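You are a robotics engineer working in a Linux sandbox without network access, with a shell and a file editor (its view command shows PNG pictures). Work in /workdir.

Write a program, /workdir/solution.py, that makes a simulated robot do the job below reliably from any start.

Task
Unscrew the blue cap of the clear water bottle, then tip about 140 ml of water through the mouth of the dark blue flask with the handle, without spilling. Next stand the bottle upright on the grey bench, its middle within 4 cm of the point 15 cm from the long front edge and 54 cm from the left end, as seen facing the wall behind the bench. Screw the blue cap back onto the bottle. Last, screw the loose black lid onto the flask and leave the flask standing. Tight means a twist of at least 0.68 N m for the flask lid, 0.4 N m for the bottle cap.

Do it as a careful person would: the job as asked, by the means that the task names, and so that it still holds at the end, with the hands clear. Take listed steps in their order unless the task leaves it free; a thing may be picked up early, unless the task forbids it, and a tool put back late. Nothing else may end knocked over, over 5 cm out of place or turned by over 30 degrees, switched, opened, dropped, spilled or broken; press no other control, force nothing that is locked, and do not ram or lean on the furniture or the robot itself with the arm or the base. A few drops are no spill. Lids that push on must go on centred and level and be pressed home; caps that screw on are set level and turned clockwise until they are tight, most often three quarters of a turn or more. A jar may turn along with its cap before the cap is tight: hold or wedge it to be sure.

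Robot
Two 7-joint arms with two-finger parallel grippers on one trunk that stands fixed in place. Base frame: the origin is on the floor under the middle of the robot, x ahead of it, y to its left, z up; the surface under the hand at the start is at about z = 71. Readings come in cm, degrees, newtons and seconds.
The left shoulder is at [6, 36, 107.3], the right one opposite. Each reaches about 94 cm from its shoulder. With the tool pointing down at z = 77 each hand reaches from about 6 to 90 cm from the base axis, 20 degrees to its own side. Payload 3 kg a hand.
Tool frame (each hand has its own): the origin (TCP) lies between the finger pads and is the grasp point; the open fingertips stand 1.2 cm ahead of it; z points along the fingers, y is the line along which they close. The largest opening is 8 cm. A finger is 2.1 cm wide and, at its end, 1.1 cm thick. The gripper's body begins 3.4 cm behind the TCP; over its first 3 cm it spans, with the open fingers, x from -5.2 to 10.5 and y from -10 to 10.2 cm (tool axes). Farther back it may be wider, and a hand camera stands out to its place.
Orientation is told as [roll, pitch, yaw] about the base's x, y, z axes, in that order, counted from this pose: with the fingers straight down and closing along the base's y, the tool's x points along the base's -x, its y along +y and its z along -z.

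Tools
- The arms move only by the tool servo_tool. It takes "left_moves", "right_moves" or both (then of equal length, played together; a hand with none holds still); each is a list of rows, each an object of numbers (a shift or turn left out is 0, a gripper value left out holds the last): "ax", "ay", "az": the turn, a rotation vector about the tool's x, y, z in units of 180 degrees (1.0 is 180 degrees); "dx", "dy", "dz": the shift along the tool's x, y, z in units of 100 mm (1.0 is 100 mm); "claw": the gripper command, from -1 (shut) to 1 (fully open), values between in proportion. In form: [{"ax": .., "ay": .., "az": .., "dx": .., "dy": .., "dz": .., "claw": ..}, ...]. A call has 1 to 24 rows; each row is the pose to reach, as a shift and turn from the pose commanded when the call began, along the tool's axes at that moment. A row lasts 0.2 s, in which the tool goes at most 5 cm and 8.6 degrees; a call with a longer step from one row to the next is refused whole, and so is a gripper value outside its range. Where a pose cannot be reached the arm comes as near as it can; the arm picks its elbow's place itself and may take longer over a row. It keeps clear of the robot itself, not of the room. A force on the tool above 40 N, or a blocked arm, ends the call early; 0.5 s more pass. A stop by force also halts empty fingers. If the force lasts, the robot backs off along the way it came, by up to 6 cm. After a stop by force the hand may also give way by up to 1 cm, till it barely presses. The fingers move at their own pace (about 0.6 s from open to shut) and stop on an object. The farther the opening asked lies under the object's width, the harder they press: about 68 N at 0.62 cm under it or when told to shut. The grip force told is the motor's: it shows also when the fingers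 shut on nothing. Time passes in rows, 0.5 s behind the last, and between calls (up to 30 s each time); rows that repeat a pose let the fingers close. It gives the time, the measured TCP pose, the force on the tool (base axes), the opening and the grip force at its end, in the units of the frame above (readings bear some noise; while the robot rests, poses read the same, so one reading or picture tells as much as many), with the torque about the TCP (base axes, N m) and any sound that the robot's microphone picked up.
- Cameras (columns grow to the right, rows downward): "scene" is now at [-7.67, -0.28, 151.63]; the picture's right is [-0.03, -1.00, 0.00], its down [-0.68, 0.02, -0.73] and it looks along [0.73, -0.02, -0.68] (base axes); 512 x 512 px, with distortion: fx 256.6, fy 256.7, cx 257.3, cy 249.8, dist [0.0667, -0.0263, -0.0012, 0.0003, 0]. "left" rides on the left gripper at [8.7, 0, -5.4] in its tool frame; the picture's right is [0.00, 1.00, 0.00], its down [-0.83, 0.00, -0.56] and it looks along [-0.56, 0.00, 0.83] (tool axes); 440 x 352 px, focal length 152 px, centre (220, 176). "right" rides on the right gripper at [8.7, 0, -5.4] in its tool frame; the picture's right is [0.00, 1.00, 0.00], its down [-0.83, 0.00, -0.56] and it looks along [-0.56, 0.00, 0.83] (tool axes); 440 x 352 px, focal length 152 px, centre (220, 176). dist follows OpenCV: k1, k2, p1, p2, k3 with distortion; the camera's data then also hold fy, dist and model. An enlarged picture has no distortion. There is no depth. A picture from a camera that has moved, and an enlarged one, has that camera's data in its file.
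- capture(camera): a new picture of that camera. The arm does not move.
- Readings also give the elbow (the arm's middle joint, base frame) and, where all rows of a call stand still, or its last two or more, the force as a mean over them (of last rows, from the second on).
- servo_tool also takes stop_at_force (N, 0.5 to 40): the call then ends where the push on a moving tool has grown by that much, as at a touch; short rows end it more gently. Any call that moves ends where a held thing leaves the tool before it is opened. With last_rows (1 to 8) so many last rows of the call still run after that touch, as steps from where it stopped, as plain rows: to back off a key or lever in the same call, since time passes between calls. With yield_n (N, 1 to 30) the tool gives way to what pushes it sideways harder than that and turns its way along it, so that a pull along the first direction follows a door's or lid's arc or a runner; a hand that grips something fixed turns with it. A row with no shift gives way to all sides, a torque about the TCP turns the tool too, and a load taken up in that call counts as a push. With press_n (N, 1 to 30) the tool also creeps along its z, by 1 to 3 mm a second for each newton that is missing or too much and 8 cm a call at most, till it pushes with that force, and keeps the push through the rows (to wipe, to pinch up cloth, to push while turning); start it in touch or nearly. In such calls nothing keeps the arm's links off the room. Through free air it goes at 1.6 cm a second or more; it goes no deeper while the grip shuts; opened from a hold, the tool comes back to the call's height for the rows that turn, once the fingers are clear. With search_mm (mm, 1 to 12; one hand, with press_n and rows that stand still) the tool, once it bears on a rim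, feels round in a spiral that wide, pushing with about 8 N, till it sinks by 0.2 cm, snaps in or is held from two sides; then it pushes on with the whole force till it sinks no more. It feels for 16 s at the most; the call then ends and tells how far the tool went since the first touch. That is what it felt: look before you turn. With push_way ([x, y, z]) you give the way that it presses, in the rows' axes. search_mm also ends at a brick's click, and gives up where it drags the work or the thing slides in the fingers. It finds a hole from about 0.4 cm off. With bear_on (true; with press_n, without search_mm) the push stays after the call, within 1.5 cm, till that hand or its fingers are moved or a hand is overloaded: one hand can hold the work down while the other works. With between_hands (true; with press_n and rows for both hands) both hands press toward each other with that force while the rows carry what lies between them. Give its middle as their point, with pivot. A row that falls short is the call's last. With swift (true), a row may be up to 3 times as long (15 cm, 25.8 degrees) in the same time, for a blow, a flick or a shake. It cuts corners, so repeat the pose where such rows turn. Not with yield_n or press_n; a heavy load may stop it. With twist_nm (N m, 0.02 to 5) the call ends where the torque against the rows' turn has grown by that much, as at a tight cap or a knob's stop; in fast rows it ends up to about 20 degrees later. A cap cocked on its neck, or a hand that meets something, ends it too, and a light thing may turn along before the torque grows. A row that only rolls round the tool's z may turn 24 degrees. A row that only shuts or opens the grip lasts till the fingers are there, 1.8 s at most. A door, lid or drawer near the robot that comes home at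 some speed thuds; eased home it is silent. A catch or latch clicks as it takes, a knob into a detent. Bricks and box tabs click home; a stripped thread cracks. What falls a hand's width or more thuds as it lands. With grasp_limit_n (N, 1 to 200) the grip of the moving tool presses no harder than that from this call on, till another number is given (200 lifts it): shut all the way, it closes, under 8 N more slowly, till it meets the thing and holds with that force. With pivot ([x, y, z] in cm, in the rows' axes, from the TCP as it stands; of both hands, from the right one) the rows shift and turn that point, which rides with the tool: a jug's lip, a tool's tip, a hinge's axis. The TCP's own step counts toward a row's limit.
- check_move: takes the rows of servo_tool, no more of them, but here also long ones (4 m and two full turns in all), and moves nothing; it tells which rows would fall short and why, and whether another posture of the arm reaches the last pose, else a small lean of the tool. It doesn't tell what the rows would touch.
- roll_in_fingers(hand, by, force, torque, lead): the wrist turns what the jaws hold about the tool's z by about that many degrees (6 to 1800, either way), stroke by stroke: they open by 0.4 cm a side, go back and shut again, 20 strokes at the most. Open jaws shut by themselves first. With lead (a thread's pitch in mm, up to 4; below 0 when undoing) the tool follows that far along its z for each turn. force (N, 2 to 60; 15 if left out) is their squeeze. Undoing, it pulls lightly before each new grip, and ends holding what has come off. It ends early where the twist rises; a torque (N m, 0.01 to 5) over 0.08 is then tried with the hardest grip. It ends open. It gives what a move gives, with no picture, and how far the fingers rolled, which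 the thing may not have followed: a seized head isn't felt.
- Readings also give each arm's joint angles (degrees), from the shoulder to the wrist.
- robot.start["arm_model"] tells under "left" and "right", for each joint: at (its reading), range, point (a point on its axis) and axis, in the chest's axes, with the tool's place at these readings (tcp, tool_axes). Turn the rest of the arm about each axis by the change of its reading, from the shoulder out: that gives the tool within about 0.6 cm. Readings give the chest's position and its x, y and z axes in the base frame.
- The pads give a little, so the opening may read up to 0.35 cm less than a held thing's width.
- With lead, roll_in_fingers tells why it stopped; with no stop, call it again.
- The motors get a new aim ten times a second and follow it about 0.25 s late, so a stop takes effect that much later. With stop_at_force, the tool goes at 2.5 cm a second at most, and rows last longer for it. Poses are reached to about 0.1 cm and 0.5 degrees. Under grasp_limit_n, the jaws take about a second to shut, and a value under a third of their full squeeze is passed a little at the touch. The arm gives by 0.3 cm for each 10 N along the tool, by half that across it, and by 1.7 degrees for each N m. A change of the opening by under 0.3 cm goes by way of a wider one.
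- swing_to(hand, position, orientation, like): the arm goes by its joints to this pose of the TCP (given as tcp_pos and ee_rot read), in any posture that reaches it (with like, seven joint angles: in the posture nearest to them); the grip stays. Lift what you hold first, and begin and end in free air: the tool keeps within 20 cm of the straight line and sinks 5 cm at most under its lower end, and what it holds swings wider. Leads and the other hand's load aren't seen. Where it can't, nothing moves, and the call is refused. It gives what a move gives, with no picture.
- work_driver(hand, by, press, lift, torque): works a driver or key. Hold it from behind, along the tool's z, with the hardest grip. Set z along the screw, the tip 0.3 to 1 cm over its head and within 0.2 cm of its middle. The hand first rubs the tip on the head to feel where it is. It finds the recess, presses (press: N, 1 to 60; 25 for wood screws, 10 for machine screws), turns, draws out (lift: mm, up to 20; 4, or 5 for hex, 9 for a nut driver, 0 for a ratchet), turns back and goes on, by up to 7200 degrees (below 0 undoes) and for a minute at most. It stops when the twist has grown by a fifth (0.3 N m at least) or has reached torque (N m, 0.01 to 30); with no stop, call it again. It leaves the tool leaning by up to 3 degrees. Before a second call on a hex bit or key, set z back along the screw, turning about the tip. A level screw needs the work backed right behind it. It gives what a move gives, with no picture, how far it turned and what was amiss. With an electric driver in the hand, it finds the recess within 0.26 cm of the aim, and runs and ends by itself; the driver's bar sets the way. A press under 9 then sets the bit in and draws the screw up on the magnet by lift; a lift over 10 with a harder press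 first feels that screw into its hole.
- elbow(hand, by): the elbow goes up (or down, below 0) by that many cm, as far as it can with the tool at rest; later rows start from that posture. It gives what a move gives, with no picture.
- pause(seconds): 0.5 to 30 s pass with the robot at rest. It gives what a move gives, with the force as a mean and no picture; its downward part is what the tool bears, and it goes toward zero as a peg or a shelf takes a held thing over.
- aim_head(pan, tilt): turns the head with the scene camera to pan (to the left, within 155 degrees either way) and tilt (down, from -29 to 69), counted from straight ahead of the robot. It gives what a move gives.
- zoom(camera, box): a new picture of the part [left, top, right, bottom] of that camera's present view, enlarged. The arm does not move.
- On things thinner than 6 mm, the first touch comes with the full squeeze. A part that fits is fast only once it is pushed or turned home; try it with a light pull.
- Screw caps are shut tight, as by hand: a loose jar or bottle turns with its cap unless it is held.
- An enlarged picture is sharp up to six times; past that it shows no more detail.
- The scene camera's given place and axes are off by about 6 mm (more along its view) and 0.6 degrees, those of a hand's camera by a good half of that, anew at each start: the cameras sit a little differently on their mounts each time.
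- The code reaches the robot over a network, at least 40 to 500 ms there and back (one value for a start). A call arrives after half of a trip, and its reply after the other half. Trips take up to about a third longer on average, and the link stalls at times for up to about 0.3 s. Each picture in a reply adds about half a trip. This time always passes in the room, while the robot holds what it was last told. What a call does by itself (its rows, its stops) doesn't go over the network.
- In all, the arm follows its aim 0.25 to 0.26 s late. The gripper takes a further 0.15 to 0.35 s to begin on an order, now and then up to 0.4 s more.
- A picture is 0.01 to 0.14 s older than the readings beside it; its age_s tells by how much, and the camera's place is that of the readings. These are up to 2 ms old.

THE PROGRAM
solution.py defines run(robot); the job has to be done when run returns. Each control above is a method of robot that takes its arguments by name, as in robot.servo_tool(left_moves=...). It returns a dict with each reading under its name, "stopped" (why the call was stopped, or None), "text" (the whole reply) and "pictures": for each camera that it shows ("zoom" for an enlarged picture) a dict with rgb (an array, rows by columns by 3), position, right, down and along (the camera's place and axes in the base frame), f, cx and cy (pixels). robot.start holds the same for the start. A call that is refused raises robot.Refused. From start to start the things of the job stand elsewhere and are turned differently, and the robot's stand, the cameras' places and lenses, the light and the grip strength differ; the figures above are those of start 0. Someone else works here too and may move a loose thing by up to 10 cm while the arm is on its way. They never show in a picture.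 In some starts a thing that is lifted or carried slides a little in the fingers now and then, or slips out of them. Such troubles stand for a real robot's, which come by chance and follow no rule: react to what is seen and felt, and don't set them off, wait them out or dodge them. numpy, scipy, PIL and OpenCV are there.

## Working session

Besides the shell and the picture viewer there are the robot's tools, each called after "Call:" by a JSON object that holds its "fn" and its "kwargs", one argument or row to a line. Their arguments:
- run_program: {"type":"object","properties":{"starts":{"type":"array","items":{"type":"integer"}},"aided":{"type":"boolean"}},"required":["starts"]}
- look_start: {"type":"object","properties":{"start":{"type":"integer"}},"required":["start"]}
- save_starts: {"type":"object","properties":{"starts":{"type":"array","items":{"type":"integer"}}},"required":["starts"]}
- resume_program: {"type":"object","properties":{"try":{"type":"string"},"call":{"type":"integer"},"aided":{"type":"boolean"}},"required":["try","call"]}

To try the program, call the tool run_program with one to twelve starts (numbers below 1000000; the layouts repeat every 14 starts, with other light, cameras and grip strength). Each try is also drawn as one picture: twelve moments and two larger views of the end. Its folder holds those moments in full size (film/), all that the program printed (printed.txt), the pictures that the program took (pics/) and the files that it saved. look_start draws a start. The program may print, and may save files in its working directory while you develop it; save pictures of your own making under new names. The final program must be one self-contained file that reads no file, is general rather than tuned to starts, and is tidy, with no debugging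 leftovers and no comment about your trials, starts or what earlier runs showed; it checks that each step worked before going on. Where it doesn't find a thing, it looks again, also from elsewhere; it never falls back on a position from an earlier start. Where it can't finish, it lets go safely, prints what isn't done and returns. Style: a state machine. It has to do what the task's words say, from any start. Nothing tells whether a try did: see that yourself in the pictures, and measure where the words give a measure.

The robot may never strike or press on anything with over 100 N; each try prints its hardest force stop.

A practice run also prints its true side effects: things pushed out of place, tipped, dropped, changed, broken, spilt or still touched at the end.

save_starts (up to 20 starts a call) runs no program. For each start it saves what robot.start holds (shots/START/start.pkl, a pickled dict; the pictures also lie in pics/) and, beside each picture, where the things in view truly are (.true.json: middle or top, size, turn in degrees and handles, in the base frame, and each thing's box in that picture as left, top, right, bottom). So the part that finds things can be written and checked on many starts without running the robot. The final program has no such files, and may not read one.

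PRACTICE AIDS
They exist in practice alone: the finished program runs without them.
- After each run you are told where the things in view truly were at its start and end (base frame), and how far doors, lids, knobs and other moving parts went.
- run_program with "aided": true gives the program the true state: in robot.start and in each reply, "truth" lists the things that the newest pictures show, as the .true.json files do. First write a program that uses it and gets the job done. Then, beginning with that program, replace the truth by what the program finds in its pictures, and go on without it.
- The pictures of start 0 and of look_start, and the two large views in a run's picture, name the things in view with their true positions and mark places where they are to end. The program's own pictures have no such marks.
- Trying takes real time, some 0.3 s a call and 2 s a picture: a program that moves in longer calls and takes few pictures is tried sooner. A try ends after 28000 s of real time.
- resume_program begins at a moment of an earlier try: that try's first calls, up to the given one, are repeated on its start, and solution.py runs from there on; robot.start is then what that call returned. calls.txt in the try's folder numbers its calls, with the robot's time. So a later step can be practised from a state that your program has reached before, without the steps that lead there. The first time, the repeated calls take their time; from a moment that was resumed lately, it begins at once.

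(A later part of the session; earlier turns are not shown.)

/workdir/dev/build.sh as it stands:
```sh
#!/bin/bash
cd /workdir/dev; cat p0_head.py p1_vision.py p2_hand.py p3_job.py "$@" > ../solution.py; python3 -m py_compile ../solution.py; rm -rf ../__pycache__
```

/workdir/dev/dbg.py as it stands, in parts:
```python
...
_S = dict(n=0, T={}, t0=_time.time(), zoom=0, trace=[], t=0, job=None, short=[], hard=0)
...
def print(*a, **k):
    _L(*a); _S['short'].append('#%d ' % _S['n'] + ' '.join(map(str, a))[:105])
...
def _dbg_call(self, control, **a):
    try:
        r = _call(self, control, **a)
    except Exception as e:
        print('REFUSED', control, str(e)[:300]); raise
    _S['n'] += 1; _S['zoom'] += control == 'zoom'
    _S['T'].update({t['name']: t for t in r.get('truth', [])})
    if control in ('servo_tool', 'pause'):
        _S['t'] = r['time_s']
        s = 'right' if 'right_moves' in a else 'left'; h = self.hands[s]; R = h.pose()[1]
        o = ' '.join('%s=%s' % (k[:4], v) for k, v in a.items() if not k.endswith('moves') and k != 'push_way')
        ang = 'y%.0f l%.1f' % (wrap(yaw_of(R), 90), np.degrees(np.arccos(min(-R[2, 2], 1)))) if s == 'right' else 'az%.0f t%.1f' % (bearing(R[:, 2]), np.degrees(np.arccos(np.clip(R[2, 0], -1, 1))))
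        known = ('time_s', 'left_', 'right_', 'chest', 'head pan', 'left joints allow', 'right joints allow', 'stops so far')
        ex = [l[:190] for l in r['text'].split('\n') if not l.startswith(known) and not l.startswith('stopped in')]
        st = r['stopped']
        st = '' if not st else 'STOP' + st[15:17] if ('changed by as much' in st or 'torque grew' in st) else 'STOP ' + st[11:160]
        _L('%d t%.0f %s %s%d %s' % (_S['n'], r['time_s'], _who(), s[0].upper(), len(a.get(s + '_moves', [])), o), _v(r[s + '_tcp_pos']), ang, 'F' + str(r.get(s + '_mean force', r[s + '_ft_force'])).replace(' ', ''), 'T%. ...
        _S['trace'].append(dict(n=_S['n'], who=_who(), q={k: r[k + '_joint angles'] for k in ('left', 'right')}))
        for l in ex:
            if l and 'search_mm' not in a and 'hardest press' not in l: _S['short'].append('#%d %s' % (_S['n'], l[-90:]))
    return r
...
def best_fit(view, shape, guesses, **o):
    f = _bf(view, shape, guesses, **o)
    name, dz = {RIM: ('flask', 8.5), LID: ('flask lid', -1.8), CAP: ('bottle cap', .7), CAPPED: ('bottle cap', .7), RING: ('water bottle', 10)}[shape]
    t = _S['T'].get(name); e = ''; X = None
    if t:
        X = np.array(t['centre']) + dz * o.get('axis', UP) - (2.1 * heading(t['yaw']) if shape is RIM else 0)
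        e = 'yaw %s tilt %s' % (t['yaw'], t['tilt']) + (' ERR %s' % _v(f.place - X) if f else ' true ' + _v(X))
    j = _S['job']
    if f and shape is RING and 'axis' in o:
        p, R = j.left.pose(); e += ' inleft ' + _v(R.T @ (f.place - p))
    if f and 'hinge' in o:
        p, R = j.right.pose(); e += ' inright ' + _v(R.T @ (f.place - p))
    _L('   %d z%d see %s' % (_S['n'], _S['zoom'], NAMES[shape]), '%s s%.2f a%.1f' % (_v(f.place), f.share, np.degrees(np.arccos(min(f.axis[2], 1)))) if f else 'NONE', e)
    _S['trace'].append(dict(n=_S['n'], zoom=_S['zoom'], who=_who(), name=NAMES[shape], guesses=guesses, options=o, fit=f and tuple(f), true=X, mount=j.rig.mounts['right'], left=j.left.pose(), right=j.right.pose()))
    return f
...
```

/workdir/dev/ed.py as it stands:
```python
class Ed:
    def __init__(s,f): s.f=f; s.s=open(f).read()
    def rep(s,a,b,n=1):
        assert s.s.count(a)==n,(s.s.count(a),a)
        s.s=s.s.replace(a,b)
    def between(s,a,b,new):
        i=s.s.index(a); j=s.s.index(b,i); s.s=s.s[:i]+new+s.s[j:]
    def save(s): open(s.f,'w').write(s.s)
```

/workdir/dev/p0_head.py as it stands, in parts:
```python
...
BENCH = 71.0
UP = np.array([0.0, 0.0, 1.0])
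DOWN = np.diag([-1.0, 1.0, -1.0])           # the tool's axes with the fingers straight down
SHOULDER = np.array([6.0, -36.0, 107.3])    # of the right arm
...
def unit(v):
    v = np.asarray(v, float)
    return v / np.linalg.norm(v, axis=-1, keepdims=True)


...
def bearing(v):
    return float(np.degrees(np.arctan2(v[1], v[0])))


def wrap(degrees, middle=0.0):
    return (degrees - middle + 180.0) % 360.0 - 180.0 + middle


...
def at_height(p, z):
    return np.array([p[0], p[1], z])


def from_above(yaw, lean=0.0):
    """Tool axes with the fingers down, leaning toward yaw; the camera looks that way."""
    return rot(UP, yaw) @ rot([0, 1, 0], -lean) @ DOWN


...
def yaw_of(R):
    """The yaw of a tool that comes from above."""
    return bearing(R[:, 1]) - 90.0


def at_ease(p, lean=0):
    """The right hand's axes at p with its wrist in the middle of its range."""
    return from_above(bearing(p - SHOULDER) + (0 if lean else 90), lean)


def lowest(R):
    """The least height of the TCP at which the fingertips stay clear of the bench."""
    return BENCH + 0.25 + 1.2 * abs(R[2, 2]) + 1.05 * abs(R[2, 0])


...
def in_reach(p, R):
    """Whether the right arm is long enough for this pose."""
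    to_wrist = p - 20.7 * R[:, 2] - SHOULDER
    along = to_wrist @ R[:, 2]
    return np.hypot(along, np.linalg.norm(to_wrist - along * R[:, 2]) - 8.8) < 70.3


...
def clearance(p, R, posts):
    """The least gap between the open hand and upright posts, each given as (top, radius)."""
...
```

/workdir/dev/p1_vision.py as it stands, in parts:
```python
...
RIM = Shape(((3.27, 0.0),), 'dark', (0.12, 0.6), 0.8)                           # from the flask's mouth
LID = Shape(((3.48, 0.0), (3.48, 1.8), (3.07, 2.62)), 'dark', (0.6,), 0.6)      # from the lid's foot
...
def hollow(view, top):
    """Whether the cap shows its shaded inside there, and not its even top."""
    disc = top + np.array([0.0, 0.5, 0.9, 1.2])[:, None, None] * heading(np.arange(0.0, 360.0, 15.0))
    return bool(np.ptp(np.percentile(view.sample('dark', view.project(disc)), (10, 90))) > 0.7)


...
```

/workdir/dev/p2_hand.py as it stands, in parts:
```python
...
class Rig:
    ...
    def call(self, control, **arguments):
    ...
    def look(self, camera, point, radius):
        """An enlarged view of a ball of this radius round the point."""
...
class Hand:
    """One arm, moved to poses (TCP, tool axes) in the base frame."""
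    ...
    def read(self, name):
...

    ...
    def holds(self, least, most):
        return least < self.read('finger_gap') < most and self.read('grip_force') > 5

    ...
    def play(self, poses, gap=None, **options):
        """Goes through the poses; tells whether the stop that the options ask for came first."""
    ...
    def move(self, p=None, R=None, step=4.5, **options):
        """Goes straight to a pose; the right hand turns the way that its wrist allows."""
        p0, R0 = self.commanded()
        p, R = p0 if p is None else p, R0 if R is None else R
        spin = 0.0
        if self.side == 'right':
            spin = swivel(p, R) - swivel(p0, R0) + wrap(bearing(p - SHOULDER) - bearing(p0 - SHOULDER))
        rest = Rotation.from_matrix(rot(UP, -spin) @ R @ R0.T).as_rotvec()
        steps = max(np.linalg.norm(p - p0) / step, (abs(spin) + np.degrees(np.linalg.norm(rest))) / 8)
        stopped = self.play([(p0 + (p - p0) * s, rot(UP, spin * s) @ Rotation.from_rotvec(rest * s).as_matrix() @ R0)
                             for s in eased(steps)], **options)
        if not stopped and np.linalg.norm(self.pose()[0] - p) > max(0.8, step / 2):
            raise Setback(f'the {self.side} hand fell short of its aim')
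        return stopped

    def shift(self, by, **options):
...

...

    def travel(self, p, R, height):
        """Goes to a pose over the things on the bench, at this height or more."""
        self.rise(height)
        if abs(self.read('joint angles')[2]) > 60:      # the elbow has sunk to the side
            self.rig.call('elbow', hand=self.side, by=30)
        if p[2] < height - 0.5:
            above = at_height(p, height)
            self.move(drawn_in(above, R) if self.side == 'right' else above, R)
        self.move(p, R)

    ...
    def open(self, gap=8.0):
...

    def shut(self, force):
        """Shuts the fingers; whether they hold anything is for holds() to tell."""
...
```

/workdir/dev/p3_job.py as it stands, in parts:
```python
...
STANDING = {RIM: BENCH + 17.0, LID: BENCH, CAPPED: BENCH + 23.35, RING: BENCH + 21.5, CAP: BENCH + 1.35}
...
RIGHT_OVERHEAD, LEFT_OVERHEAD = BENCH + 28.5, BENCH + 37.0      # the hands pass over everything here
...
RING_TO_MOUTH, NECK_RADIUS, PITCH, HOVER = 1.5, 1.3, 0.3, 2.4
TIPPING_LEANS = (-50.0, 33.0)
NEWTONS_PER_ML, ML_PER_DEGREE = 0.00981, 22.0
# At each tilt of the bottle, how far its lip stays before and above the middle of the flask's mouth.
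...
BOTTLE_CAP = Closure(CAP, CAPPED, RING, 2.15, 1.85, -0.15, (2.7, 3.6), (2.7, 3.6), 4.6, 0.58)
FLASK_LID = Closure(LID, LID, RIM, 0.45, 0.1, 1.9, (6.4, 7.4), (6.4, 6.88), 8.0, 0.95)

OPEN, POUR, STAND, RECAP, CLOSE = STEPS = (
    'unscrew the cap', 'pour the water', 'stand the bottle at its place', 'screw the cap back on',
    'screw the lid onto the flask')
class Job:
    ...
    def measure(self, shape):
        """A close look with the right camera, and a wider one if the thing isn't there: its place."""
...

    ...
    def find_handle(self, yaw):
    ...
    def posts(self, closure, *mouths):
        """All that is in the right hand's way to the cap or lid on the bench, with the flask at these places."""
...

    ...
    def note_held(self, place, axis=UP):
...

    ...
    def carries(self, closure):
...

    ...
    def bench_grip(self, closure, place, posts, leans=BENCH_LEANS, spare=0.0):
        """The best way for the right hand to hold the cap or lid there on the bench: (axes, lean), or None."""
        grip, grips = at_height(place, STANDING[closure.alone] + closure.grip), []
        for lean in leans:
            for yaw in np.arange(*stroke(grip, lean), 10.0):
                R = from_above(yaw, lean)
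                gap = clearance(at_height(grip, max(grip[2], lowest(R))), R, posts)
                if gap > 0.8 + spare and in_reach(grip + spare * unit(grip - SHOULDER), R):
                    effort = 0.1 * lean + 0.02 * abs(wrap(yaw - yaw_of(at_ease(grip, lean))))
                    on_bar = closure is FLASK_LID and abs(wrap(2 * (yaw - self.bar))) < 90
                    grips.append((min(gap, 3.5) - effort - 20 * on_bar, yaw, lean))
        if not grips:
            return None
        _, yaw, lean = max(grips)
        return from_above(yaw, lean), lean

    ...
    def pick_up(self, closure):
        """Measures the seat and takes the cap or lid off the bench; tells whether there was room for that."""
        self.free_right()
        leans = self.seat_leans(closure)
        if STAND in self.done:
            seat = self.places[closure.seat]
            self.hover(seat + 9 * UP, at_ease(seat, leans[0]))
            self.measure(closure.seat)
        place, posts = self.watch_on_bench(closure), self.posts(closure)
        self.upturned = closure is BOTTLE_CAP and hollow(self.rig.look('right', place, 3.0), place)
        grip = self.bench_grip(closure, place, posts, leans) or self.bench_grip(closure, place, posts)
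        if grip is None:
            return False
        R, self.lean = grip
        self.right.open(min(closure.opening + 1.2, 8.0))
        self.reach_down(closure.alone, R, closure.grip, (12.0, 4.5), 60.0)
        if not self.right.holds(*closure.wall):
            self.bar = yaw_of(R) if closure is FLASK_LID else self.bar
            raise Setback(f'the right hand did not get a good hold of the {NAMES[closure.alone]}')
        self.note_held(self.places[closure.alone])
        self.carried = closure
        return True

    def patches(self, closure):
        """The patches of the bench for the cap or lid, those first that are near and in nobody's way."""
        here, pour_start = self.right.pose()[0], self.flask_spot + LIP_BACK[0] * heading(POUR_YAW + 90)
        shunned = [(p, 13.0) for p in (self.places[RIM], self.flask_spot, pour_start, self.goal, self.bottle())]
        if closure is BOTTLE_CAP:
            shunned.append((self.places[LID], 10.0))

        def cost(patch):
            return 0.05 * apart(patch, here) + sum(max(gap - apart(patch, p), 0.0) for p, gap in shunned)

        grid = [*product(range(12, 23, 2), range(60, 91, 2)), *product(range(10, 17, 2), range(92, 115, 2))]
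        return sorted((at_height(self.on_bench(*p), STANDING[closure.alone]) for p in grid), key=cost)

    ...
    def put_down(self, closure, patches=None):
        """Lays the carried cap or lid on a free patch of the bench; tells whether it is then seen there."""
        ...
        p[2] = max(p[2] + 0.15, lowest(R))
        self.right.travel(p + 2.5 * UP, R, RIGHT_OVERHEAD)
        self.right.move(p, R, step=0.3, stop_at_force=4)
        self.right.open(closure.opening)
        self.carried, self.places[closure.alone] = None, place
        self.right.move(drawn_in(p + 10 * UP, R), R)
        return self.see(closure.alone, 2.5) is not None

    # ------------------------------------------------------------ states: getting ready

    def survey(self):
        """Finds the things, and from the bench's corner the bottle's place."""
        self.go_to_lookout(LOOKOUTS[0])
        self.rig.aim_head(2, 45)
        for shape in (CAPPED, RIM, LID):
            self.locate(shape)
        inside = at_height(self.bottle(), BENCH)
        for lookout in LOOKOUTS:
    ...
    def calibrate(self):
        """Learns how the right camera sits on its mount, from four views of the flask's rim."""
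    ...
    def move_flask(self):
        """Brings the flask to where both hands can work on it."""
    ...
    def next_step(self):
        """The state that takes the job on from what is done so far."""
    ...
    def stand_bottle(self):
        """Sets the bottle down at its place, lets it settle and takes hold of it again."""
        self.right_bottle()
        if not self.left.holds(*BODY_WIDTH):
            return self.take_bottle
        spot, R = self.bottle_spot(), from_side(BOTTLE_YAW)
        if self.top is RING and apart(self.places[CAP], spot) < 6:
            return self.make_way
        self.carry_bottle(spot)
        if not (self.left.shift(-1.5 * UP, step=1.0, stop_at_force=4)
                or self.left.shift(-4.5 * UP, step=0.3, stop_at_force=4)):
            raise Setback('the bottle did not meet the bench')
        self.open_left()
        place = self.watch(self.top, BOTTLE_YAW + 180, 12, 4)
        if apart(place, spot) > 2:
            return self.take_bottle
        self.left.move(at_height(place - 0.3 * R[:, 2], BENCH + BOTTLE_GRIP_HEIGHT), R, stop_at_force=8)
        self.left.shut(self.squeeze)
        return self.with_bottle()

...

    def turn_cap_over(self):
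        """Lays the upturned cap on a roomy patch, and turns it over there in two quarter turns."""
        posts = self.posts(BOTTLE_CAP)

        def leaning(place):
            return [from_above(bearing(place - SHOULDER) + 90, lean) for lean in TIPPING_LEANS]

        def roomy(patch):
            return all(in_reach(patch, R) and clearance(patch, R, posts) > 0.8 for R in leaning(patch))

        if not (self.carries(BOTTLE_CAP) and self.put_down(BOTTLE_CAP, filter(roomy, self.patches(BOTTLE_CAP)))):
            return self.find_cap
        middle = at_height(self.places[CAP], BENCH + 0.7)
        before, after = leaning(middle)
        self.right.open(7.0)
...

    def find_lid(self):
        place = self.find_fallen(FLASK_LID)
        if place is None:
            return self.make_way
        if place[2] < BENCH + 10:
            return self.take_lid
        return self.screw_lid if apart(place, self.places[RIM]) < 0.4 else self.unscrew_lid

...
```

```bash
cd /workdir/dev; python3 - <<'E'
from ed import Ed
e=Ed('p2_hand.py')
e.rep('''        if abs(self.read('joint angles')[2]) > 60:      # the elbow has sunk to the side
            self.rig.call('elbow', hand=self.side, by=30)
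''','''        if self.side == 'right':
            self.raise_elbow()
''')
e.rep('''    def travel(self, p, R, height):
''','''    def raise_elbow(self):
        """With the upper arm leaning back, an elbow left aside would wind the shoulder to its end."""
        _, lean, aside = self.read('joint angles')[:3]
        if lean < 0 and abs(aside) > 25:
            if abs(aside) > 90:
                self.move(SHOULDER + [42.0, 4.0, 7.0], DOWN)
            self.rig.call('elbow', hand=self.side, by=30)

    def travel(self, p, R, height):
''')
e.save()
e=Ed('p3_job.py')
e.rep("TIPPING_LEANS = (-50.0, 33.0)\n","")
e.rep("(6.4, 7.4), (6.4, 6.88), 8.0, 0.95)\n","""(6.4, 7.4), (6.4, 6.95), 8.0, 0.95)

# Turning either over in two quarter turns: the height of the gripped point at first, in between and
# at last; the hand's lean after each turn; how far the TCP stays behind that point.
TIPPING = {BOTTLE_CAP: ((0.7, 1.65, 0.9), (33.0, 33.0), 0.0), FLASK_LID: ((2.1, 3.5, 1.6), (40.0, 33.0), 0.8)}
TIPPING_LEAN = -52.0        # before each turn
""")
e.rep("""                if gap > 0.8 + spare and in_reach(grip + spare * unit(grip - SHOULDER), R):
                    effort = 0.1 * lean + 0.02 * abs(wrap(yaw - yaw_of(at_ease(grip, lean))))
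                    on_bar = closure is FLASK_LID and abs(wrap(2 * (yaw - self.bar))) < 90
                    grips.append((min(gap, 3.5) - effort - 20 * on_bar, yaw, lean))
""","""                on_bar = abs(wrap(2 * (yaw - self.bar))) < 90
                if gap > 0.8 + spare and in_reach(grip + spare * unit(grip - SHOULDER), R) and not on_bar:
                    effort = 0.1 * lean + 0.02 * abs(wrap(yaw - yaw_of(at_ease(grip, lean))))
                    grips.append((min(gap, 3.5) - effort, yaw, lean))
""")
e.rep("""        self.upturned = closure is BOTTLE_CAP and hollow(self.rig.look('right', place, 3.0), place)
""","""        if closure is BOTTLE_CAP:
            self.upturned = hollow(self.rig.look('right', place, 3.0), place)
        else:
            self.upturned = place[2] > BENCH + 0.8      # its wall is then higher up
""")
e.rep("closure.grip, (12.0, 4.5), 60.0)","closure.grip, (12.0,) if self.upturned else (12.0, 4.5), 60.0)")
e.rep("""        self.note_held(self.places[closure.alone])
        self.carried = closure
        return True
""","""        self.note_held(self.places[closure.alone])
        self.carried, self.bar = closure, np.nan
        return True
""")
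e.between("    def turn_cap_over(self):","    def find_lid(self):",'''    def turn_cap_over(self):
        return self.next_step() if self.turn_over(BOTTLE_CAP) else self.find_cap

    def turn_lid_over(self):
        return self.take_lid if self.turn_over(FLASK_LID) else self.find_lid

''')
e.rep('''    # ------------------------------------------------------------ states: getting ready
''','''    def turn_over(self, closure):
        """Lays the upturned cap or lid on a roomy patch and turns it over there; tells whether it got there."""
        posts, (heights, leans, behind) = self.posts(closure), TIPPING[closure]

        def leaning(place, lean):
            return from_above(bearing(place - SHOULDER) + 90, lean)

        def roomy(patch):
            grip = at_height(patch, BENCH + heights[0] + 0.6)
            axes = [leaning(grip, lean) for lean in (TIPPING_LEAN, *leans)]
            return all(in_reach(grip, R) and clearance(grip, R, posts) > 0.8 for R in axes)

        if not (self.carries(closure) and self.put_down(closure, filter(roomy, self.patches(closure)))):
            return False
        middle = at_height(self.places[closure.alone], BENCH + heights[0])
        self.right.open()
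        self.right.travel(middle + 8 * UP, at_ease(middle), RIGHT_OVERHEAD)
        for height, lean in zip(heights[1:], leans):
            R = leaning(middle, TIPPING_LEAN)
            grip = middle - behind * R[:, 2]
            self.right.move(grip + 6 * UP, R)
            self.right.move(at_height(grip, max(lowest(R), grip[2])), R, step=1.0, stop_at_force=4)
            self.right.shut(30.0)
            if not self.right.holds(*closure.width):
                break
            self.note_held(middle)
            middle, R = at_height(middle, BENCH + height), leaning(middle, lean)
            grip = middle - R @ self.in_right[0]
            self.right.shift(3 * UP)
            self.right.move(grip + 3 * UP, R)
            self.right.move(at_height(grip, max(lowest(R), grip[2] - 0.2)), R, step=0.3, stop_at_force=3)
            self.right.open()
            self.right.shift(5 * UP)
        self.right.open()
        self.right.move(middle + 9 * UP, at_ease(middle))
        self.places[closure.alone] = at_height(middle, STANDING[closure.alone])
        return True

    # ------------------------------------------------------------ states: getting ready
''')
e.rep("""            return self.make_way
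        ready = self.left""","""            return self.make_way
        if self.upturned:
            return self.turn_lid_over
        ready = self.left""")
e.save()
E
cat > x7.py <<'E'
def _truth(job, tag):
    job.rig.call('capture', camera='right'); t = _S['T']['flask lid']; print(tag, t['centre'], 'tilt', t['tilt'], 'yaw', t['yaw'])
_open = Hand.open
def _op(self, gap=8.0):
    held = self.read('grip_force') > 5; _open(self, gap)
    if held and _S.get('watch'): self.rig.call('pause', seconds=1.0); _truth(_S['job'], 'released')
Hand.open = _op
def _body(job):
    job.survey(); job.calibrate(); job.move_flask(); job.done |= {OPEN, POUR, STAND, RECAP}; job.poured = 140
    c = FLASK_LID; job.pick_up(c); posts = job.posts(c)
    lean = lambda p, l: from_above(bearing(p - SHOULDER) + 90, l)
    job.put_down(c, [p for p in job.patches(c) if all(in_reach(p + 2 * UP, lean(p, l)) and clearance(p + 2 * UP, lean(p, l), posts) > 0.8 for l in (-60, 40))])
    m = at_height(job.places[LID], BENCH + 1.9); h = job.right; R = lean(m, -58); g = m - 0.9 * R[:, 2]
    h.travel(m + 9 * UP, at_ease(m), RIGHT_OVERHEAD); h.move(g + 6 * UP, R); h.move(g, R, step=1.0, stop_at_force=4); h.shut(30.0); job.note_held(m)
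    R = lean(m, 52); g = at_height(m, BENCH + 5.2) - R @ job.in_right[0]; h.shift(4 * UP); h.move(g + 2 * UP, R); h.move(g, R, step=0.3, stop_at_force=3)
    _S['watch'] = 1; h.open(); h.shift(6 * UP); h.move(m + 14 * UP, at_ease(m)); _truth(job, 'staged')
    state = job.take_lid
    for _ in range(7):
        try: state = state()
        except Setback as s: print('setback', s)
        print('->', state.__name__, np.round(h.read('joint angles')))
        if state in (job.park_lid, job.set_lid): break
E
./build.sh dbg.py x7.py; grep -n "turn_cap_over\|TIPPING" p3_job.py
```

```text
33:TIPPING = {BOTTLE_CAP: ((0.7, 1.65, 0.9), (33.0, 33.0), 0.0), FLASK_LID: ((2.1, 3.5, 1.6), (40.0, 33.0), 0.8)}
34:TIPPING_LEAN = -52.0        # before each turn
354:        posts, (heights, leans, behind) = self.posts(closure), TIPPING[closure]
361:            axes = [leaning(grip, lean) for lean in (TIPPING_LEAN, *leans)]
370:            R = leaning(middle, TIPPING_LEAN)
771:            return self.turn_cap_over
855:    def turn_cap_over(self):
```

Call:
{"fn": "run_program", "kwargs": {
  "starts": [14,16,19,22],
  "aided": true
}}

```text
start 14: the program ran to its end; ended at 212 s after 138 calls; force stops 0; side effects: flask/cap is still touched; picture: runs/024_start14/film.png
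truly, at the start (base frame, cm): water bottle middle [65.5, 16.9, 82.5], turned 157.0 degrees; flask middle [52.1, 3.5, 79.5], turned 13.0 degrees; bench front top [60.0, -1.0, 71.0], turned -90.0 degrees; bottle cap middle [65.5, 16.9, 93.6], turned 157.0 degrees; flask lid middle [59.0, -22.9, 72.8], turned -90.0 degrees
truly, at the end (base frame, cm): water bottle middle [65.5, 16.9, 82.5], turned 157.0 degrees; flask middle [55.2, -7.1, 79.5], turned -37.0 degrees; bench front top [60.0, -1.0, 71.0], turned -90.0 degrees; flask lid middle [58.9, -37.3, 72.9], turned -96.0 degrees; black marker pen middle [74.8, -38.8, 71.9], turned 180.0 degrees; marker cap middle [75.1, -33.9, 72.0], turned 179.0 degrees; top cabinet drawer middle [71.3, -41.0, 50.3], slid to 0.0 (shut 0.0, open 45.5); order card middle [85.0, -46.5, 71.0], turned -2.0 degrees; kitchen scale middle [87.0, -61.0, 71.9], turned -90.0 degrees; card offcut middle [97.0, -48.0, 71.0], turned -70.0 degrees; middle cabinet drawer middle [70.9, -41.0, 34.8], slid to 0.0 (shut 0.0, open 45.5); right front corner flap middle [90.2, -6.8, 74.0], turned to 0.0 degrees (shut 0.0, open 90.0)
truly, parts that move: front wall turns from 0 (shut) to 90 (open) degrees: 0 at the start, 0 to 0 on the way, 0 at the end; left front corner flap turns from 0 (shut) to 90 (open) degrees: 3.6 at the start, 3.6 to 3.6 on the way, 3.6 at the end; right front corner flap turns from 0 (shut) to 90 (open) degrees: 0 at the start, 0 to 0 on the way, 0 at the end; left front corner flap tab turns from 0 (shut) to 60 (open) degrees: -0 at the start, -0 to -0 on the way, -0 at the end; left front corner flap turns from 0 (shut) to 90 (open) degrees: 3.6 at the start, 3.6 to 3.6 on the way, 3.6 at the end; left front corner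 flap turns from 0 (shut) to 90 (open) degrees: 1.1 at the start, 1.1 to 1.1 on the way, 1.1 at the end; top cabinet drawer slides from 0 (shut) to 455 (open) mm: 0 at the start, 0 to 0 on the way, 0 at the end; right side wall turns from 0 (shut) to 90 (open) degrees: 0 at the start, 0 to 0 on the way, 0 at the end
#72 released [58.3, -37.9, 72.8] tilt 180 yaw 99.0
#75 staged [58.3, -37.9, 72.8] tilt 180 yaw 99.0
#88 -> turn_lid_over [ -8.  33.   5. 130.  -8.  18. -84.]
#95 released [59.0, -37.1, 72.8] tilt 180 yaw 100.0
#110 released [59.4, -37.2, 74.6] tilt 82 yaw -110.0
#120 released [59.0, -37.3, 72.8] tilt 0 yaw -96.0
#123 -> take_lid [-28.  26.  25. 130. -23.  28. -74.]
#138 -> park_lid [-22.  38.  16. 126. -31.  20. -68.]
sim 212 real 267

start 16: the program ran to its end; ended at 365 s after 234 calls; force stops 0; side effects: flask/cap is still touched; picture: runs/024_start16/film.png
truly, at the start (base frame, cm): water bottle middle [51.4, 18.8, 82.5], turned 151.0 degrees; flask middle [49.7, 0.2, 79.5], turned 164.0 degrees; bench front top [55.0, 4.0, 71.0], turned -90.0 degrees; bottle cap middle [51.4, 18.8, 93.6], turned 151.0 degrees
truly, at the end (base frame, cm): water bottle middle [51.4, 18.8, 82.5], turned 151.0 degrees; flask middle [48.0, -3.1, 79.5], turned -93.0 degrees; bench front top [55.0, 4.0, 71.0], turned -90.0 degrees; flask lid middle [53.2, -27.1, 72.8], turned 159.0 degrees; marker cap middle [70.0, -28.9, 72.0], turned 179.0 degrees; black marker pen middle [69.8, -33.9, 71.9], turned 180.0 degrees; top cabinet drawer middle [66.3, -36.0, 50.3], slid to 0.0 (shut 0.0, open 45.5); order card middle [80.0, -41.5, 71.0], turned -2.0 degrees; right front corner flap middle [85.2, -1.8, 74.0], turned to 0.0 degrees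 (shut 0.0, open 90.0); kitchen scale middle [82.0, -56.0, 71.9], turned -90.0 degrees; bottle cap middle [51.4, 18.8, 93.6], turned 151.0 degrees; card offcut middle [92.0, -43.0, 71.0], turned -70.0 degrees; middle cabinet drawer middle [65.9, -36.0, 34.8], slid to 0.0 (shut 0.0, open 45.5)
truly, parts that move: right front corner flap turns from 0 (shut) to 90 (open) degrees: 0 at the start, 0 to 0 on the way, 0 at the end; right front corner flap turns from 0 (shut) to 90 (open) degrees: 0 at the start, 0 to 0 on the way, 0 at the end; right front corner flap turns from 0 (shut) to 90 (open) degrees: 0 at the start, 0 to 0 on the way, 0 at the end; front wall turns from 0 (shut) to 90 (open) degrees: 0 at the start, 0 to 0 on the way, 0 at the end; left front corner flap turns from 0 (shut) to 90 (open) degrees: 3.6 at the start, 3.6 to 3.6 on the way, 3.6 at the end; right front corner flap tab turns from 0 (shut) to 60 (open) degrees: 0.1 at the start, 0.1 to 0.1 on the way, 0.1 at the end; front wall turns from 0 (shut) to 90 (open) degrees: 0 at the start, 0 to 0 on the way, 0 at the end; front wall turns from 0 (shut) to 90 (open) degrees: 0 at the start, 0 to 0 on the way, 0 at the end
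#72 released [54.1, -37.3, 72.8] tilt 180 yaw 131.0
#75 staged [54.1, -37.3, 72.8] tilt 180 yaw 131.0
#90 -> turn_lid_over [-25.  32.  18. 136. -34.  16. -65.]
#98 released [53.7, -36.4, 72.8] tilt 180 yaw 133.0
#114 released [53.9, -32.6, 72.8] tilt 180 yaw 180.0
#121 released [53.7, -33.2, 72.8] tilt 180 yaw 180.0
#122 -> take_lid [-43.  19.  39. 141. -28.  27. -70.]
#139 -> turn_lid_over [-31.  34.  27. 135. -48.  20. -55.]
#147 released [53.8, -32.3, 72.8] tilt 180 yaw -179.0
#162 released [53.3, -25.5, 72.8] tilt 180 yaw 160.0
#169 released [53.3, -25.5, 72.8] tilt 180 yaw 160.0
#170 -> take_lid [-22.  16.  24. 141. -15.  26. -79.]
#187 -> turn_lid_over [ -8.  31.  16. 136. -31.  16. -67.]
#195 released [53.8, -32.1, 72.8] tilt 180 yaw 152.0
#211 released [53.4, -27.0, 72.8] tilt 180 yaw 158.0
#217 -> take_lid [-29.  17.  31. 141. -21.  25. -75.]
#234 -> turn_lid_over [-17.  32.  21. 136. -39.  18. -62.]
sim 364 real 424

start 19: the program ran to its end; ended at 382 s after 223 calls; force stops 0; side effects: flask/cap is still touched; picture: runs/024_start19/film.png
truly, at the start (base frame, cm): water bottle middle [66.4, 20.5, 82.5], turned -18.0 degrees; flask middle [77.6, 0.7, 79.5], turned -105.0 degrees; bench front top [75.0, 4.0, 71.0], turned -90.0 degrees; bottle cap middle [66.4, 20.5, 93.6], turned -18.0 degrees
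truly, at the end (base frame, cm): water bottle middle [66.4, 20.5, 82.5], turned -18.0 degrees; flask middle [68.2, -3.4, 79.5], turned -95.0 degrees; bench front top [75.0, 4.0, 71.0], turned -90.0 degrees; flask lid middle [70.1, -27.5, 72.9], turned 28.0 degrees; marker cap middle [90.0, -28.9, 72.0], turned 179.0 degrees; black marker pen middle [89.8, -33.9, 71.9], turned 180.0 degrees; top cabinet drawer middle [86.3, -36.0, 50.3], slid to 0.0 (shut 0.0, open 45.5); order card middle [100.0, -41.5, 71.0], turned -2.0 degrees; bottle cap middle [66.4, 20.5, 93.6], turned -18.0 degrees; kitchen scale middle [102.0, -56.0, 71.9], turned -90.0 degrees; right front corner flap middle [105.2, -1.8, 74.0], turned to 0.0 degrees (shut 0.0, open 90.0); middle cabinet drawer middle [85.9, -36.0, 34.8], slid to 0.0 (shut 0.0, open 45.5); card offcut middle [112.0, -43.0, 71.0], turned -70.0 degrees
truly, parts that move: right front corner flap turns from 0 (shut) to 90 (open) degrees: 0 at the start, 0 to 0 on the way, 0 at the end; right front corner flap turns from 0 (shut) to 90 (open) degrees: 0 at the start, 0 to 0 on the way, 0 at the end; front wall turns from 0 (shut) to 90 (open) degrees: 0 at the start, 0 to 0 on the way, 0 at the end; right front corner flap tab turns from 0 (shut) to 60 (open) degrees: 0.1 at the start, 0.1 to 0.1 on the way, 0.1 at the end; front wall turns from 0 (shut) to 90 (open) degrees: 0 at the start, 0 to 0 on the way, 0 at the end; front wall turns from 0 (shut) to 90 (open) degrees: 0 at the start, 0 to 0 on the way, 0 at the end; left front corner flap tab turns from 0 (shut) to 60 (open) degrees: -0 at the start, -0 to -0 on the way, -0 at the end; left front corner flap turns from 0 (shut) to 90 (open) degrees: 3.6 at the start,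 3.6 to 3.6 on the way, 3.6 at the end
#72 released [71.5, -35.6, 72.8] tilt 180 yaw 76.0
#75 staged [71.5, -35.6, 72.8] tilt 180 yaw 76.0
#88 -> turn_lid_over [-15.  48.  16.  99. -22.  35. -77.]
#95 released [71.6, -36.7, 72.8] tilt 180 yaw 75.0
#110 released [72.0, -36.6, 74.6] tilt 81 yaw -24.0
#117 released [75.4, -30.4, 72.8] tilt 180 yaw 16.0
#118 -> take_lid [-20.  38.  21. 102. -19.  42. -78.]
#133 -> turn_lid_over [-11.  55.  19.  87. -24.  42. -77.]
#140 released [75.7, -34.4, 72.8] tilt 180 yaw 13.0
#155 released [74.9, -28.6, 72.8] tilt 180 yaw 25.0
#162 released [75.0, -28.6, 72.8] tilt 180 yaw 26.0
#163 -> take_lid [-16.  45.  20.  90. -20.  48. -79.]
#178 -> turn_lid_over [ -9.  55.  18.  88. -22.  41. -77.]
#185 released [71.8, -32.5, 72.8] tilt 180 yaw 23.0
#200 released [70.0, -27.4, 72.8] tilt 180 yaw 28.0
#207 released [70.2, -27.5, 72.8] tilt 180 yaw 28.0
#208 -> take_lid [-18.  40.  23. 101. -22.  44. -77.]
#223 -> turn_lid_over [-12.  49.  21. 101. -27.  36. -74.]
sim 381 real 435

start 22: the program ran to its end; ended at 218 s after 138 calls; force stops 0; side effects: flask/cap is still touched; picture: runs/024_start22/film.png
truly, at the start (base frame, cm): water bottle middle [54.2, 25.0, 82.5], turned 8.0 degrees; flask middle [58.6, 10.0, 79.5], turned -170.0 degrees; bench front top [60.0, 9.0, 71.0], turned -90.0 degrees; bottle cap middle [54.2, 25.0, 93.6], turned 8.0 degrees
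truly, at the end (base frame, cm): water bottle middle [54.2, 25.0, 82.5], turned 8.0 degrees; flask middle [53.6, 2.6, 79.5], turned -94.0 degrees; bench front top [60.0, 9.0, 71.0], turned -90.0 degrees; flask lid middle [59.0, -30.3, 72.9], turned -127.0 degrees; black marker pen middle [74.8, -28.9, 71.9], turned 180.0 degrees; marker cap middle [75.0, -23.9, 72.0], turned 179.0 degrees; top cabinet drawer middle [71.3, -31.0, 50.3], slid to 0.0 (shut 0.0, open 45.5); order card middle [85.0, -36.5, 71.0], turned -2.0 degrees; kitchen scale middle [87.0, -51.0, 71.9], turned -90.0 degrees; bottle cap middle [54.2, 25.0, 93.6], turned 8.0 degrees; card offcut middle [97.0, -38.0, 71.0], turned -70.0 degrees; middle cabinet drawer middle [70.9, -31.0, 34.8], slid to 0.0 (shut 0.0, open 45.5)
truly, parts that move: right front corner flap turns from 0 (shut) to 90 (open) degrees: 0 at the start, 0 to 0 on the way, 0 at the end; front wall turns from 0 (shut) to 90 (open) degrees: 0 at the start, 0 to 0 on the way, 0 at the end; front wall turns from 0 (shut) to 90 (open) degrees: 0 at the start, 0 to 0 on the way, 0 at the end; front wall turns from 0 (shut) to 90 (open) degrees: 0 at the start, 0 to 0 on the way, 0 at the end; left front corner flap tab turns from 0 (shut) to 60 (open) degrees: -0 at the start, -0 to -0 on the way, -0 at the end; left front corner flap turns from 0 (shut) to 90 (open) degrees: 3.6 at the start, 3.6 to 3.6 on the way, 3.6 at the end; left front corner flap turns from 0 (shut) to 90 (open) degrees: 1.1 at the start, 1.1 to 1.1 on the way, 1.1 at the end; left front corner flap turns from 0 (shut) to 90 (open) degrees: 3.6 at the start, 3.6 to 3.6 on the way, 3.6 at the end
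#72 released [59.1, -30.7, 72.8] tilt 180 yaw 119.0
#75 staged [59.1, -30.7, 72.8] tilt 180 yaw 119.0
#88 -> turn_lid_over [-18.  36.  20. 126. -32.  22. -68.]
#95 released [59.2, -30.9, 72.8] tilt 180 yaw 123.0
#110 released [58.6, -30.3, 74.4] tilt 90 yaw -172.0
#120 released [59.1, -30.3, 72.8] tilt 0 yaw -126.0
#123 -> take_lid [-34.  30.  37. 128. -35.  32. -66.]
#138 -> park_lid [-26.  42.  27. 124. -46.  25. -59.]
sim 217 real 278
```

```bash
cd /workdir/dev; cat > x8.py <<'E'
def _truth(job, tag):
    job.rig.call('capture', camera='right'); t = _S['T']['flask lid']; print(tag, t['centre'], 'tilt', t['tilt'], 'yaw', t['yaw'], 'g', job.right.read('finger_gap'), job.right.read('grip_force'), job.right.read('ft_force'))
def _body(job):
    job.survey(); job.calibrate(); job.find_handle(bearing(job.places[RIM] - SHOULDER) + 90); job.flask_spot = job.places[RIM]; job.done |= {OPEN, POUR, STAND, RECAP}; job.poured = 140
    c = FLASK_LID; job.pick_up(c); posts = job.posts(c)
    lean = lambda p, l: from_above(bearing(p - SHOULDER) + 90, l)
    job.put_down(c, [p for p in job.patches(c) if all(in_reach(p + 2 * UP, lean(p, l)) and clearance(p + 2 * UP, lean(p, l), posts) > 0.8 for l in (-60, 40))])
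    h = job.right; h.travel(job.places[LID] + 11 * UP, at_ease(job.places[LID]), RIGHT_OVERHEAD)
    def invert():
        job.measure(LID); m = at_height(job.places[LID], BENCH + 1.9); R = lean(m, -58); g = m - 0.9 * R[:, 2]
        h.move(g + 6 * UP, R); h.move(g, R, step=1.0, stop_at_force=4); h.shut(30.0); job.note_held(m)
        R = lean(m, 52); g = at_height(m, BENCH + 5.2) - R @ job.in_right[0]; h.shift(4 * UP); h.move(g + 2 * UP, R); h.move(g, R, step=0.3, stop_at_force=3)
        h.open(); h.shift(6 * UP); h.move(m + 14 * UP, at_ease(m))
    for force, sink, back in ((3, 0.5, -10), (6, 0.5, -10), (2, 0.25, -10)):
        job.measure(LID)
        if job.places[LID][2] < BENCH + 0.8: invert(); job.measure(LID)
        _truth(job, '== %s %s' % (force, sink))
        m = at_height(job.places[LID], BENCH + 2.5); R = lean(m, -52); g = m - 0.6 * R[:, 2]
        h.move(g + 6 * UP, R); h.move(g, R, step=1.0, stop_at_force=4); h.shut(30.0); job.note_held(m)
        m = at_height(m, BENCH + 3.5); R = lean(m, 40); g = m - R @ job.in_right[0]
        h.shift(3 * UP); h.move(g + 2 * UP, R); h.move(g - 0.5 * UP, R, step=0.2, stop_at_force=3); _truth(job, 'edge')
        m = job.held()[0]; h.shut(force)
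        poses = [(m - (0.08 + sink * s) * UP - lean(m, 40 + (back - 40) * s) @ job.in_right[0], lean(m, 40 + (back - 40) * s)) for s in np.linspace(0, 1, 14)]
        try: h.play(poses)
        except Setback as s: print(s)
        _truth(job, 'pivoted'); h.shut(30.0); job.note_held(m)
        R = lean(m, 36); g = at_height(m, BENCH + 3.0) - R @ job.in_right[0]
        h.shift(1 * UP); h.move(g + 1.5 * UP, R); h.move(g - 0.5 * UP, R, step=0.3, stop_at_force=3); _truth(job, 'second')
        h.open(); h.shift(6 * UP); h.move(m + 12 * UP, at_ease(m)); _truth(job, 'end')
        job.places[LID] = at_height(m, BENCH)
E
./build.sh dbg.py x8.py
```

```text
(no output)
```

Call:
{"fn": "run_program", "kwargs": {
  "starts": [16,19],
  "aided": true
}}

```text
start 16: the program ran to its end; ended at 227 s after 146 calls; force stops 0; side effects: none; picture: runs/025_start16/film.png
truly, at the start (base frame, cm): water bottle middle [51.4, 18.8, 82.5], turned 151.0 degrees; flask middle [49.7, 0.2, 79.5], turned 164.0 degrees; bench front top [55.0, 4.0, 71.0], turned -90.0 degrees; bottle cap middle [51.4, 18.8, 93.6], turned 151.0 degrees
truly, at the end (base frame, cm): water bottle middle [51.4, 18.8, 82.5], turned 151.0 degrees; flask middle [49.7, 0.2, 79.5], turned 167.0 degrees; bench front top [55.0, 4.0, 71.0], turned -90.0 degrees; flask lid middle [54.8, -23.8, 72.8], turned 175.0 degrees; marker cap middle [70.0, -28.9, 72.0], turned 179.0 degrees; black marker pen middle [69.8, -33.9, 71.9], turned 180.0 degrees; order card middle [80.0, -41.5, 71.0], turned -2.0 degrees; top cabinet drawer middle [66.3, -36.0, 50.3], slid to 0.0 (shut 0.0, open 45.5); right front corner flap tab middle [83.6, -0.3, 74.0], turned to 0.1 degrees (shut 0.0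, open 60.0); right front corner flap middle [85.2, -1.8, 74.0], turned to 0.0 degrees (shut 0.0, open 90.0); bottle cap middle [51.4, 18.8, 93.6], turned 151.0 degrees; kitchen scale middle [82.0, -56.0, 71.9], turned -90.0 degrees; right side wall front tab middle [90.0, -3.5, 74.0], turned to 0.1 degrees (shut 0.0, open 60.0); card offcut middle [92.0, -43.0, 71.0], turned -70.0 degrees
truly, parts that move: right front corner flap turns from 0 (shut) to 90 (open) degrees: 0 at the start, 0 to 0 on the way, 0 at the end; right front corner flap turns from 0 (shut) to 90 (open) degrees: 0 at the start, 0 to 0 on the way, 0 at the end; right front corner flap turns from 0 (shut) to 90 (open) degrees: 0 at the start, 0 to 0 on the way, 0 at the end; front wall turns from 0 (shut) to 90 (open) degrees: 0 at the start, 0 to 0 on the way, 0 at the end; left front corner flap turns from 0 (shut) to 90 (open) degrees: 3.6 at the start, 3.6 to 3.6 on the way, 3.6 at the end; top cabinet drawer slides from 0 (shut) to 455 (open) mm: 0 at the start, 0 to 0 on the way, 0 at the end; right side wall turns from 0 (shut) to 90 (open) degrees: 0 at the start, 0 to 0 on the way, 0 at the end; middle cabinet drawer slides from 0 (shut) to 455 (open) mm: 0 at the start, 0 to 0 on the way, 0 at the end
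#52 the right wrist leant on something, up to 10 N
#61 == 3 0.5 [53.8, -29.0, 72.8] tilt 180 yaw 125.0 g 8.0 0.0 [0.7, 0.3, -0.7]
#68 edge [53.7, -28.2, 74.6] tilt 88 yaw -167.0 g 6.82 31.8 [-0.5, 0.6, 0.0]
#71 pivoted [53.6, -27.9, 74.7] tilt 96 yaw 177.0 g 6.9 6.1 [0.5, 0.1, 4.6]
#76 second [53.6, -28.1, 74.7] tilt 50 yaw -120.0 g 6.85 28.9 [0.1, 0.3, 0.3]
#80 end [54.0, -30.9, 72.8] tilt 0 yaw -108.0 g 8.0 0.1 [0.4, -1.0, -0.5]
#93 == 6 0.5 [55.2, -34.3, 72.8] tilt 180 yaw 176.0 g 7.98 0.1 [-0.2, 0.2, -0.3]
#100 edge [55.0, -33.7, 74.5] tilt 88 yaw -178.0 g 7.14 30.9 [0.0, 0.5, 0.2]
#103 pivoted [55.1, -33.5, 74.0] tilt 124 yaw 178.0 g 7.18 10.2 [0.4, 3.0, 11.1]
#108 second [55.0, -33.4, 74.7] tilt 78 yaw -176.0 g 7.13 29.7 [0.8, -0.9, 1.1]
#112 end [55.2, -26.0, 72.8] tilt 180 yaw 172.0 g 8.01 0.2 [-0.2, 0.3, -0.9]
#117 the right wrist leant on something, up to 18 N
#118 the right wrist leant on something, up to 45 N
#127 == 2 0.25 [55.2, -26.0, 72.8] tilt 180 yaw 172.0 g 7.98 0.0 [0.0, 0.8, -0.1]
#129 the right wrist leant on something, up to 45 N
#134 edge [54.8, -23.9, 72.9] tilt 178 yaw 175.0 g 0.02 0.2 [-0.4, 0.5, -0.6]
#137 pivoted [54.8, -23.8, 72.8] tilt 180 yaw 175.0 g 0.02 0.1 [0.8, -0.8, -0.6]
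#142 second [54.8, -23.8, 72.8] tilt 180 yaw 175.0 g 0.02 0.1 [-0.6, -0.2, 0.2]
#146 end [54.8, -23.8, 72.8] tilt 180 yaw 175.0 g 7.99 0.1 [-0.2, -0.1, -0.7]
sim 226 real 277

start 19: the program ran to its end; ended at 62 s after 38 calls; force stops 0; side effects: flask/cap is still touched; picture: runs/025_start19/film.png
truly, at the start (base frame, cm): water bottle middle [66.4, 20.5, 82.5], turned -18.0 degrees; flask middle [77.6, 0.7, 79.5], turned -105.0 degrees; bench front top [75.0, 4.0, 71.0], turned -90.0 degrees; bottle cap middle [66.4, 20.5, 93.6], turned -18.0 degrees
truly, at the end (base frame, cm): water bottle middle [66.4, 20.5, 82.5], turned -18.0 degrees; flask middle [77.6, 0.7, 79.5], turned -105.0 degrees; bench front top [75.0, 4.0, 71.0], turned -90.0 degrees; flask lid middle [74.0, -18.1, 72.8], turned -90.0 degrees; marker cap middle [90.0, -28.9, 72.0], turned 179.0 degrees; black marker pen middle [89.8, -33.9, 71.9], turned 180.0 degrees; top cabinet drawer middle [86.3, -36.0, 50.3], slid to 0.0 (shut 0.0, open 45.5); order card middle [100.0, -41.5, 71.0], turned -2.0 degrees; right front corner flap middle [105.2, -1.8, 74.0], turned to 0.0 degrees (shut 0.0, open 90.0); front wall middle [105.0, 8.2, 74.0], turned to 0.0 degrees (shut 0.0, open 90.0); bottle cap middle [66.4, 20.5, 93.6], turned -18.0 degrees; right side wall middle [114.0, -1.7, 74.0], turned to 0.0 degrees (shut 0.0, open 90.0); mobile phone middle [95.3, 20.0, 71.5], turned -20.0 degrees; middle cabinet drawer middle [85.9, -36.0, 34.8], slid to 0.0 (shut 0.0, open 45.5)
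truly, parts that move: right front corner flap turns from 0 (shut) to 90 (open) degrees: 0 at the start, 0 to 0 on the way, 0 at the end; right front corner flap turns from 0 (shut) to 90 (open) degrees: 0 at the start, 0 to 0 on the way, 0 at the end; front wall turns from 0 (shut) to 90 (open) degrees: 0 at the start, 0 to 0 on the way, 0 at the end; right front corner flap tab turns from 0 (shut) to 60 (open) degrees: 0.1 at the start, 0.1 to 0.1 on the way, 0.1 at the end; front wall turns from 0 (shut) to 90 (open) degrees: 0 at the start, 0 to 0 on the way, 0 at the end; front wall turns from 0 (shut) to 90 (open) degrees: 0 at the start, 0 to 0 on the way, 0 at the end; left front corner flap tab turns from 0 (shut) to 60 (open) degrees: -0 at the start, -0 to -0 on the way, -0 at the end; left front corner flap turns from 0 (shut) to 90 (open) degrees: 3.6 at the start, 3.6 to 3.6 on the way, 3.6 at the end
raceback (most recent call last):
  File "solution.py", line 1550, in run
    _S['job'] = Job(robot); _body(_S['job'])
                            ~~~~~^^^^^^^^^^^
  File "solution.py", line 1559, in _body
    c = FLASK_LID; job.pick_up(c); posts = job.posts(c)
                   ~~~~~~~~~~~^^^
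  File "solution.py", line 854, in pick_up
    raise Setback(f'the right hand did not get a good hold of the {NAMES[closure.alone]}')
<run_path>.Setback: the right hand did not get a good hold of the lid

sim 61 real 72
```

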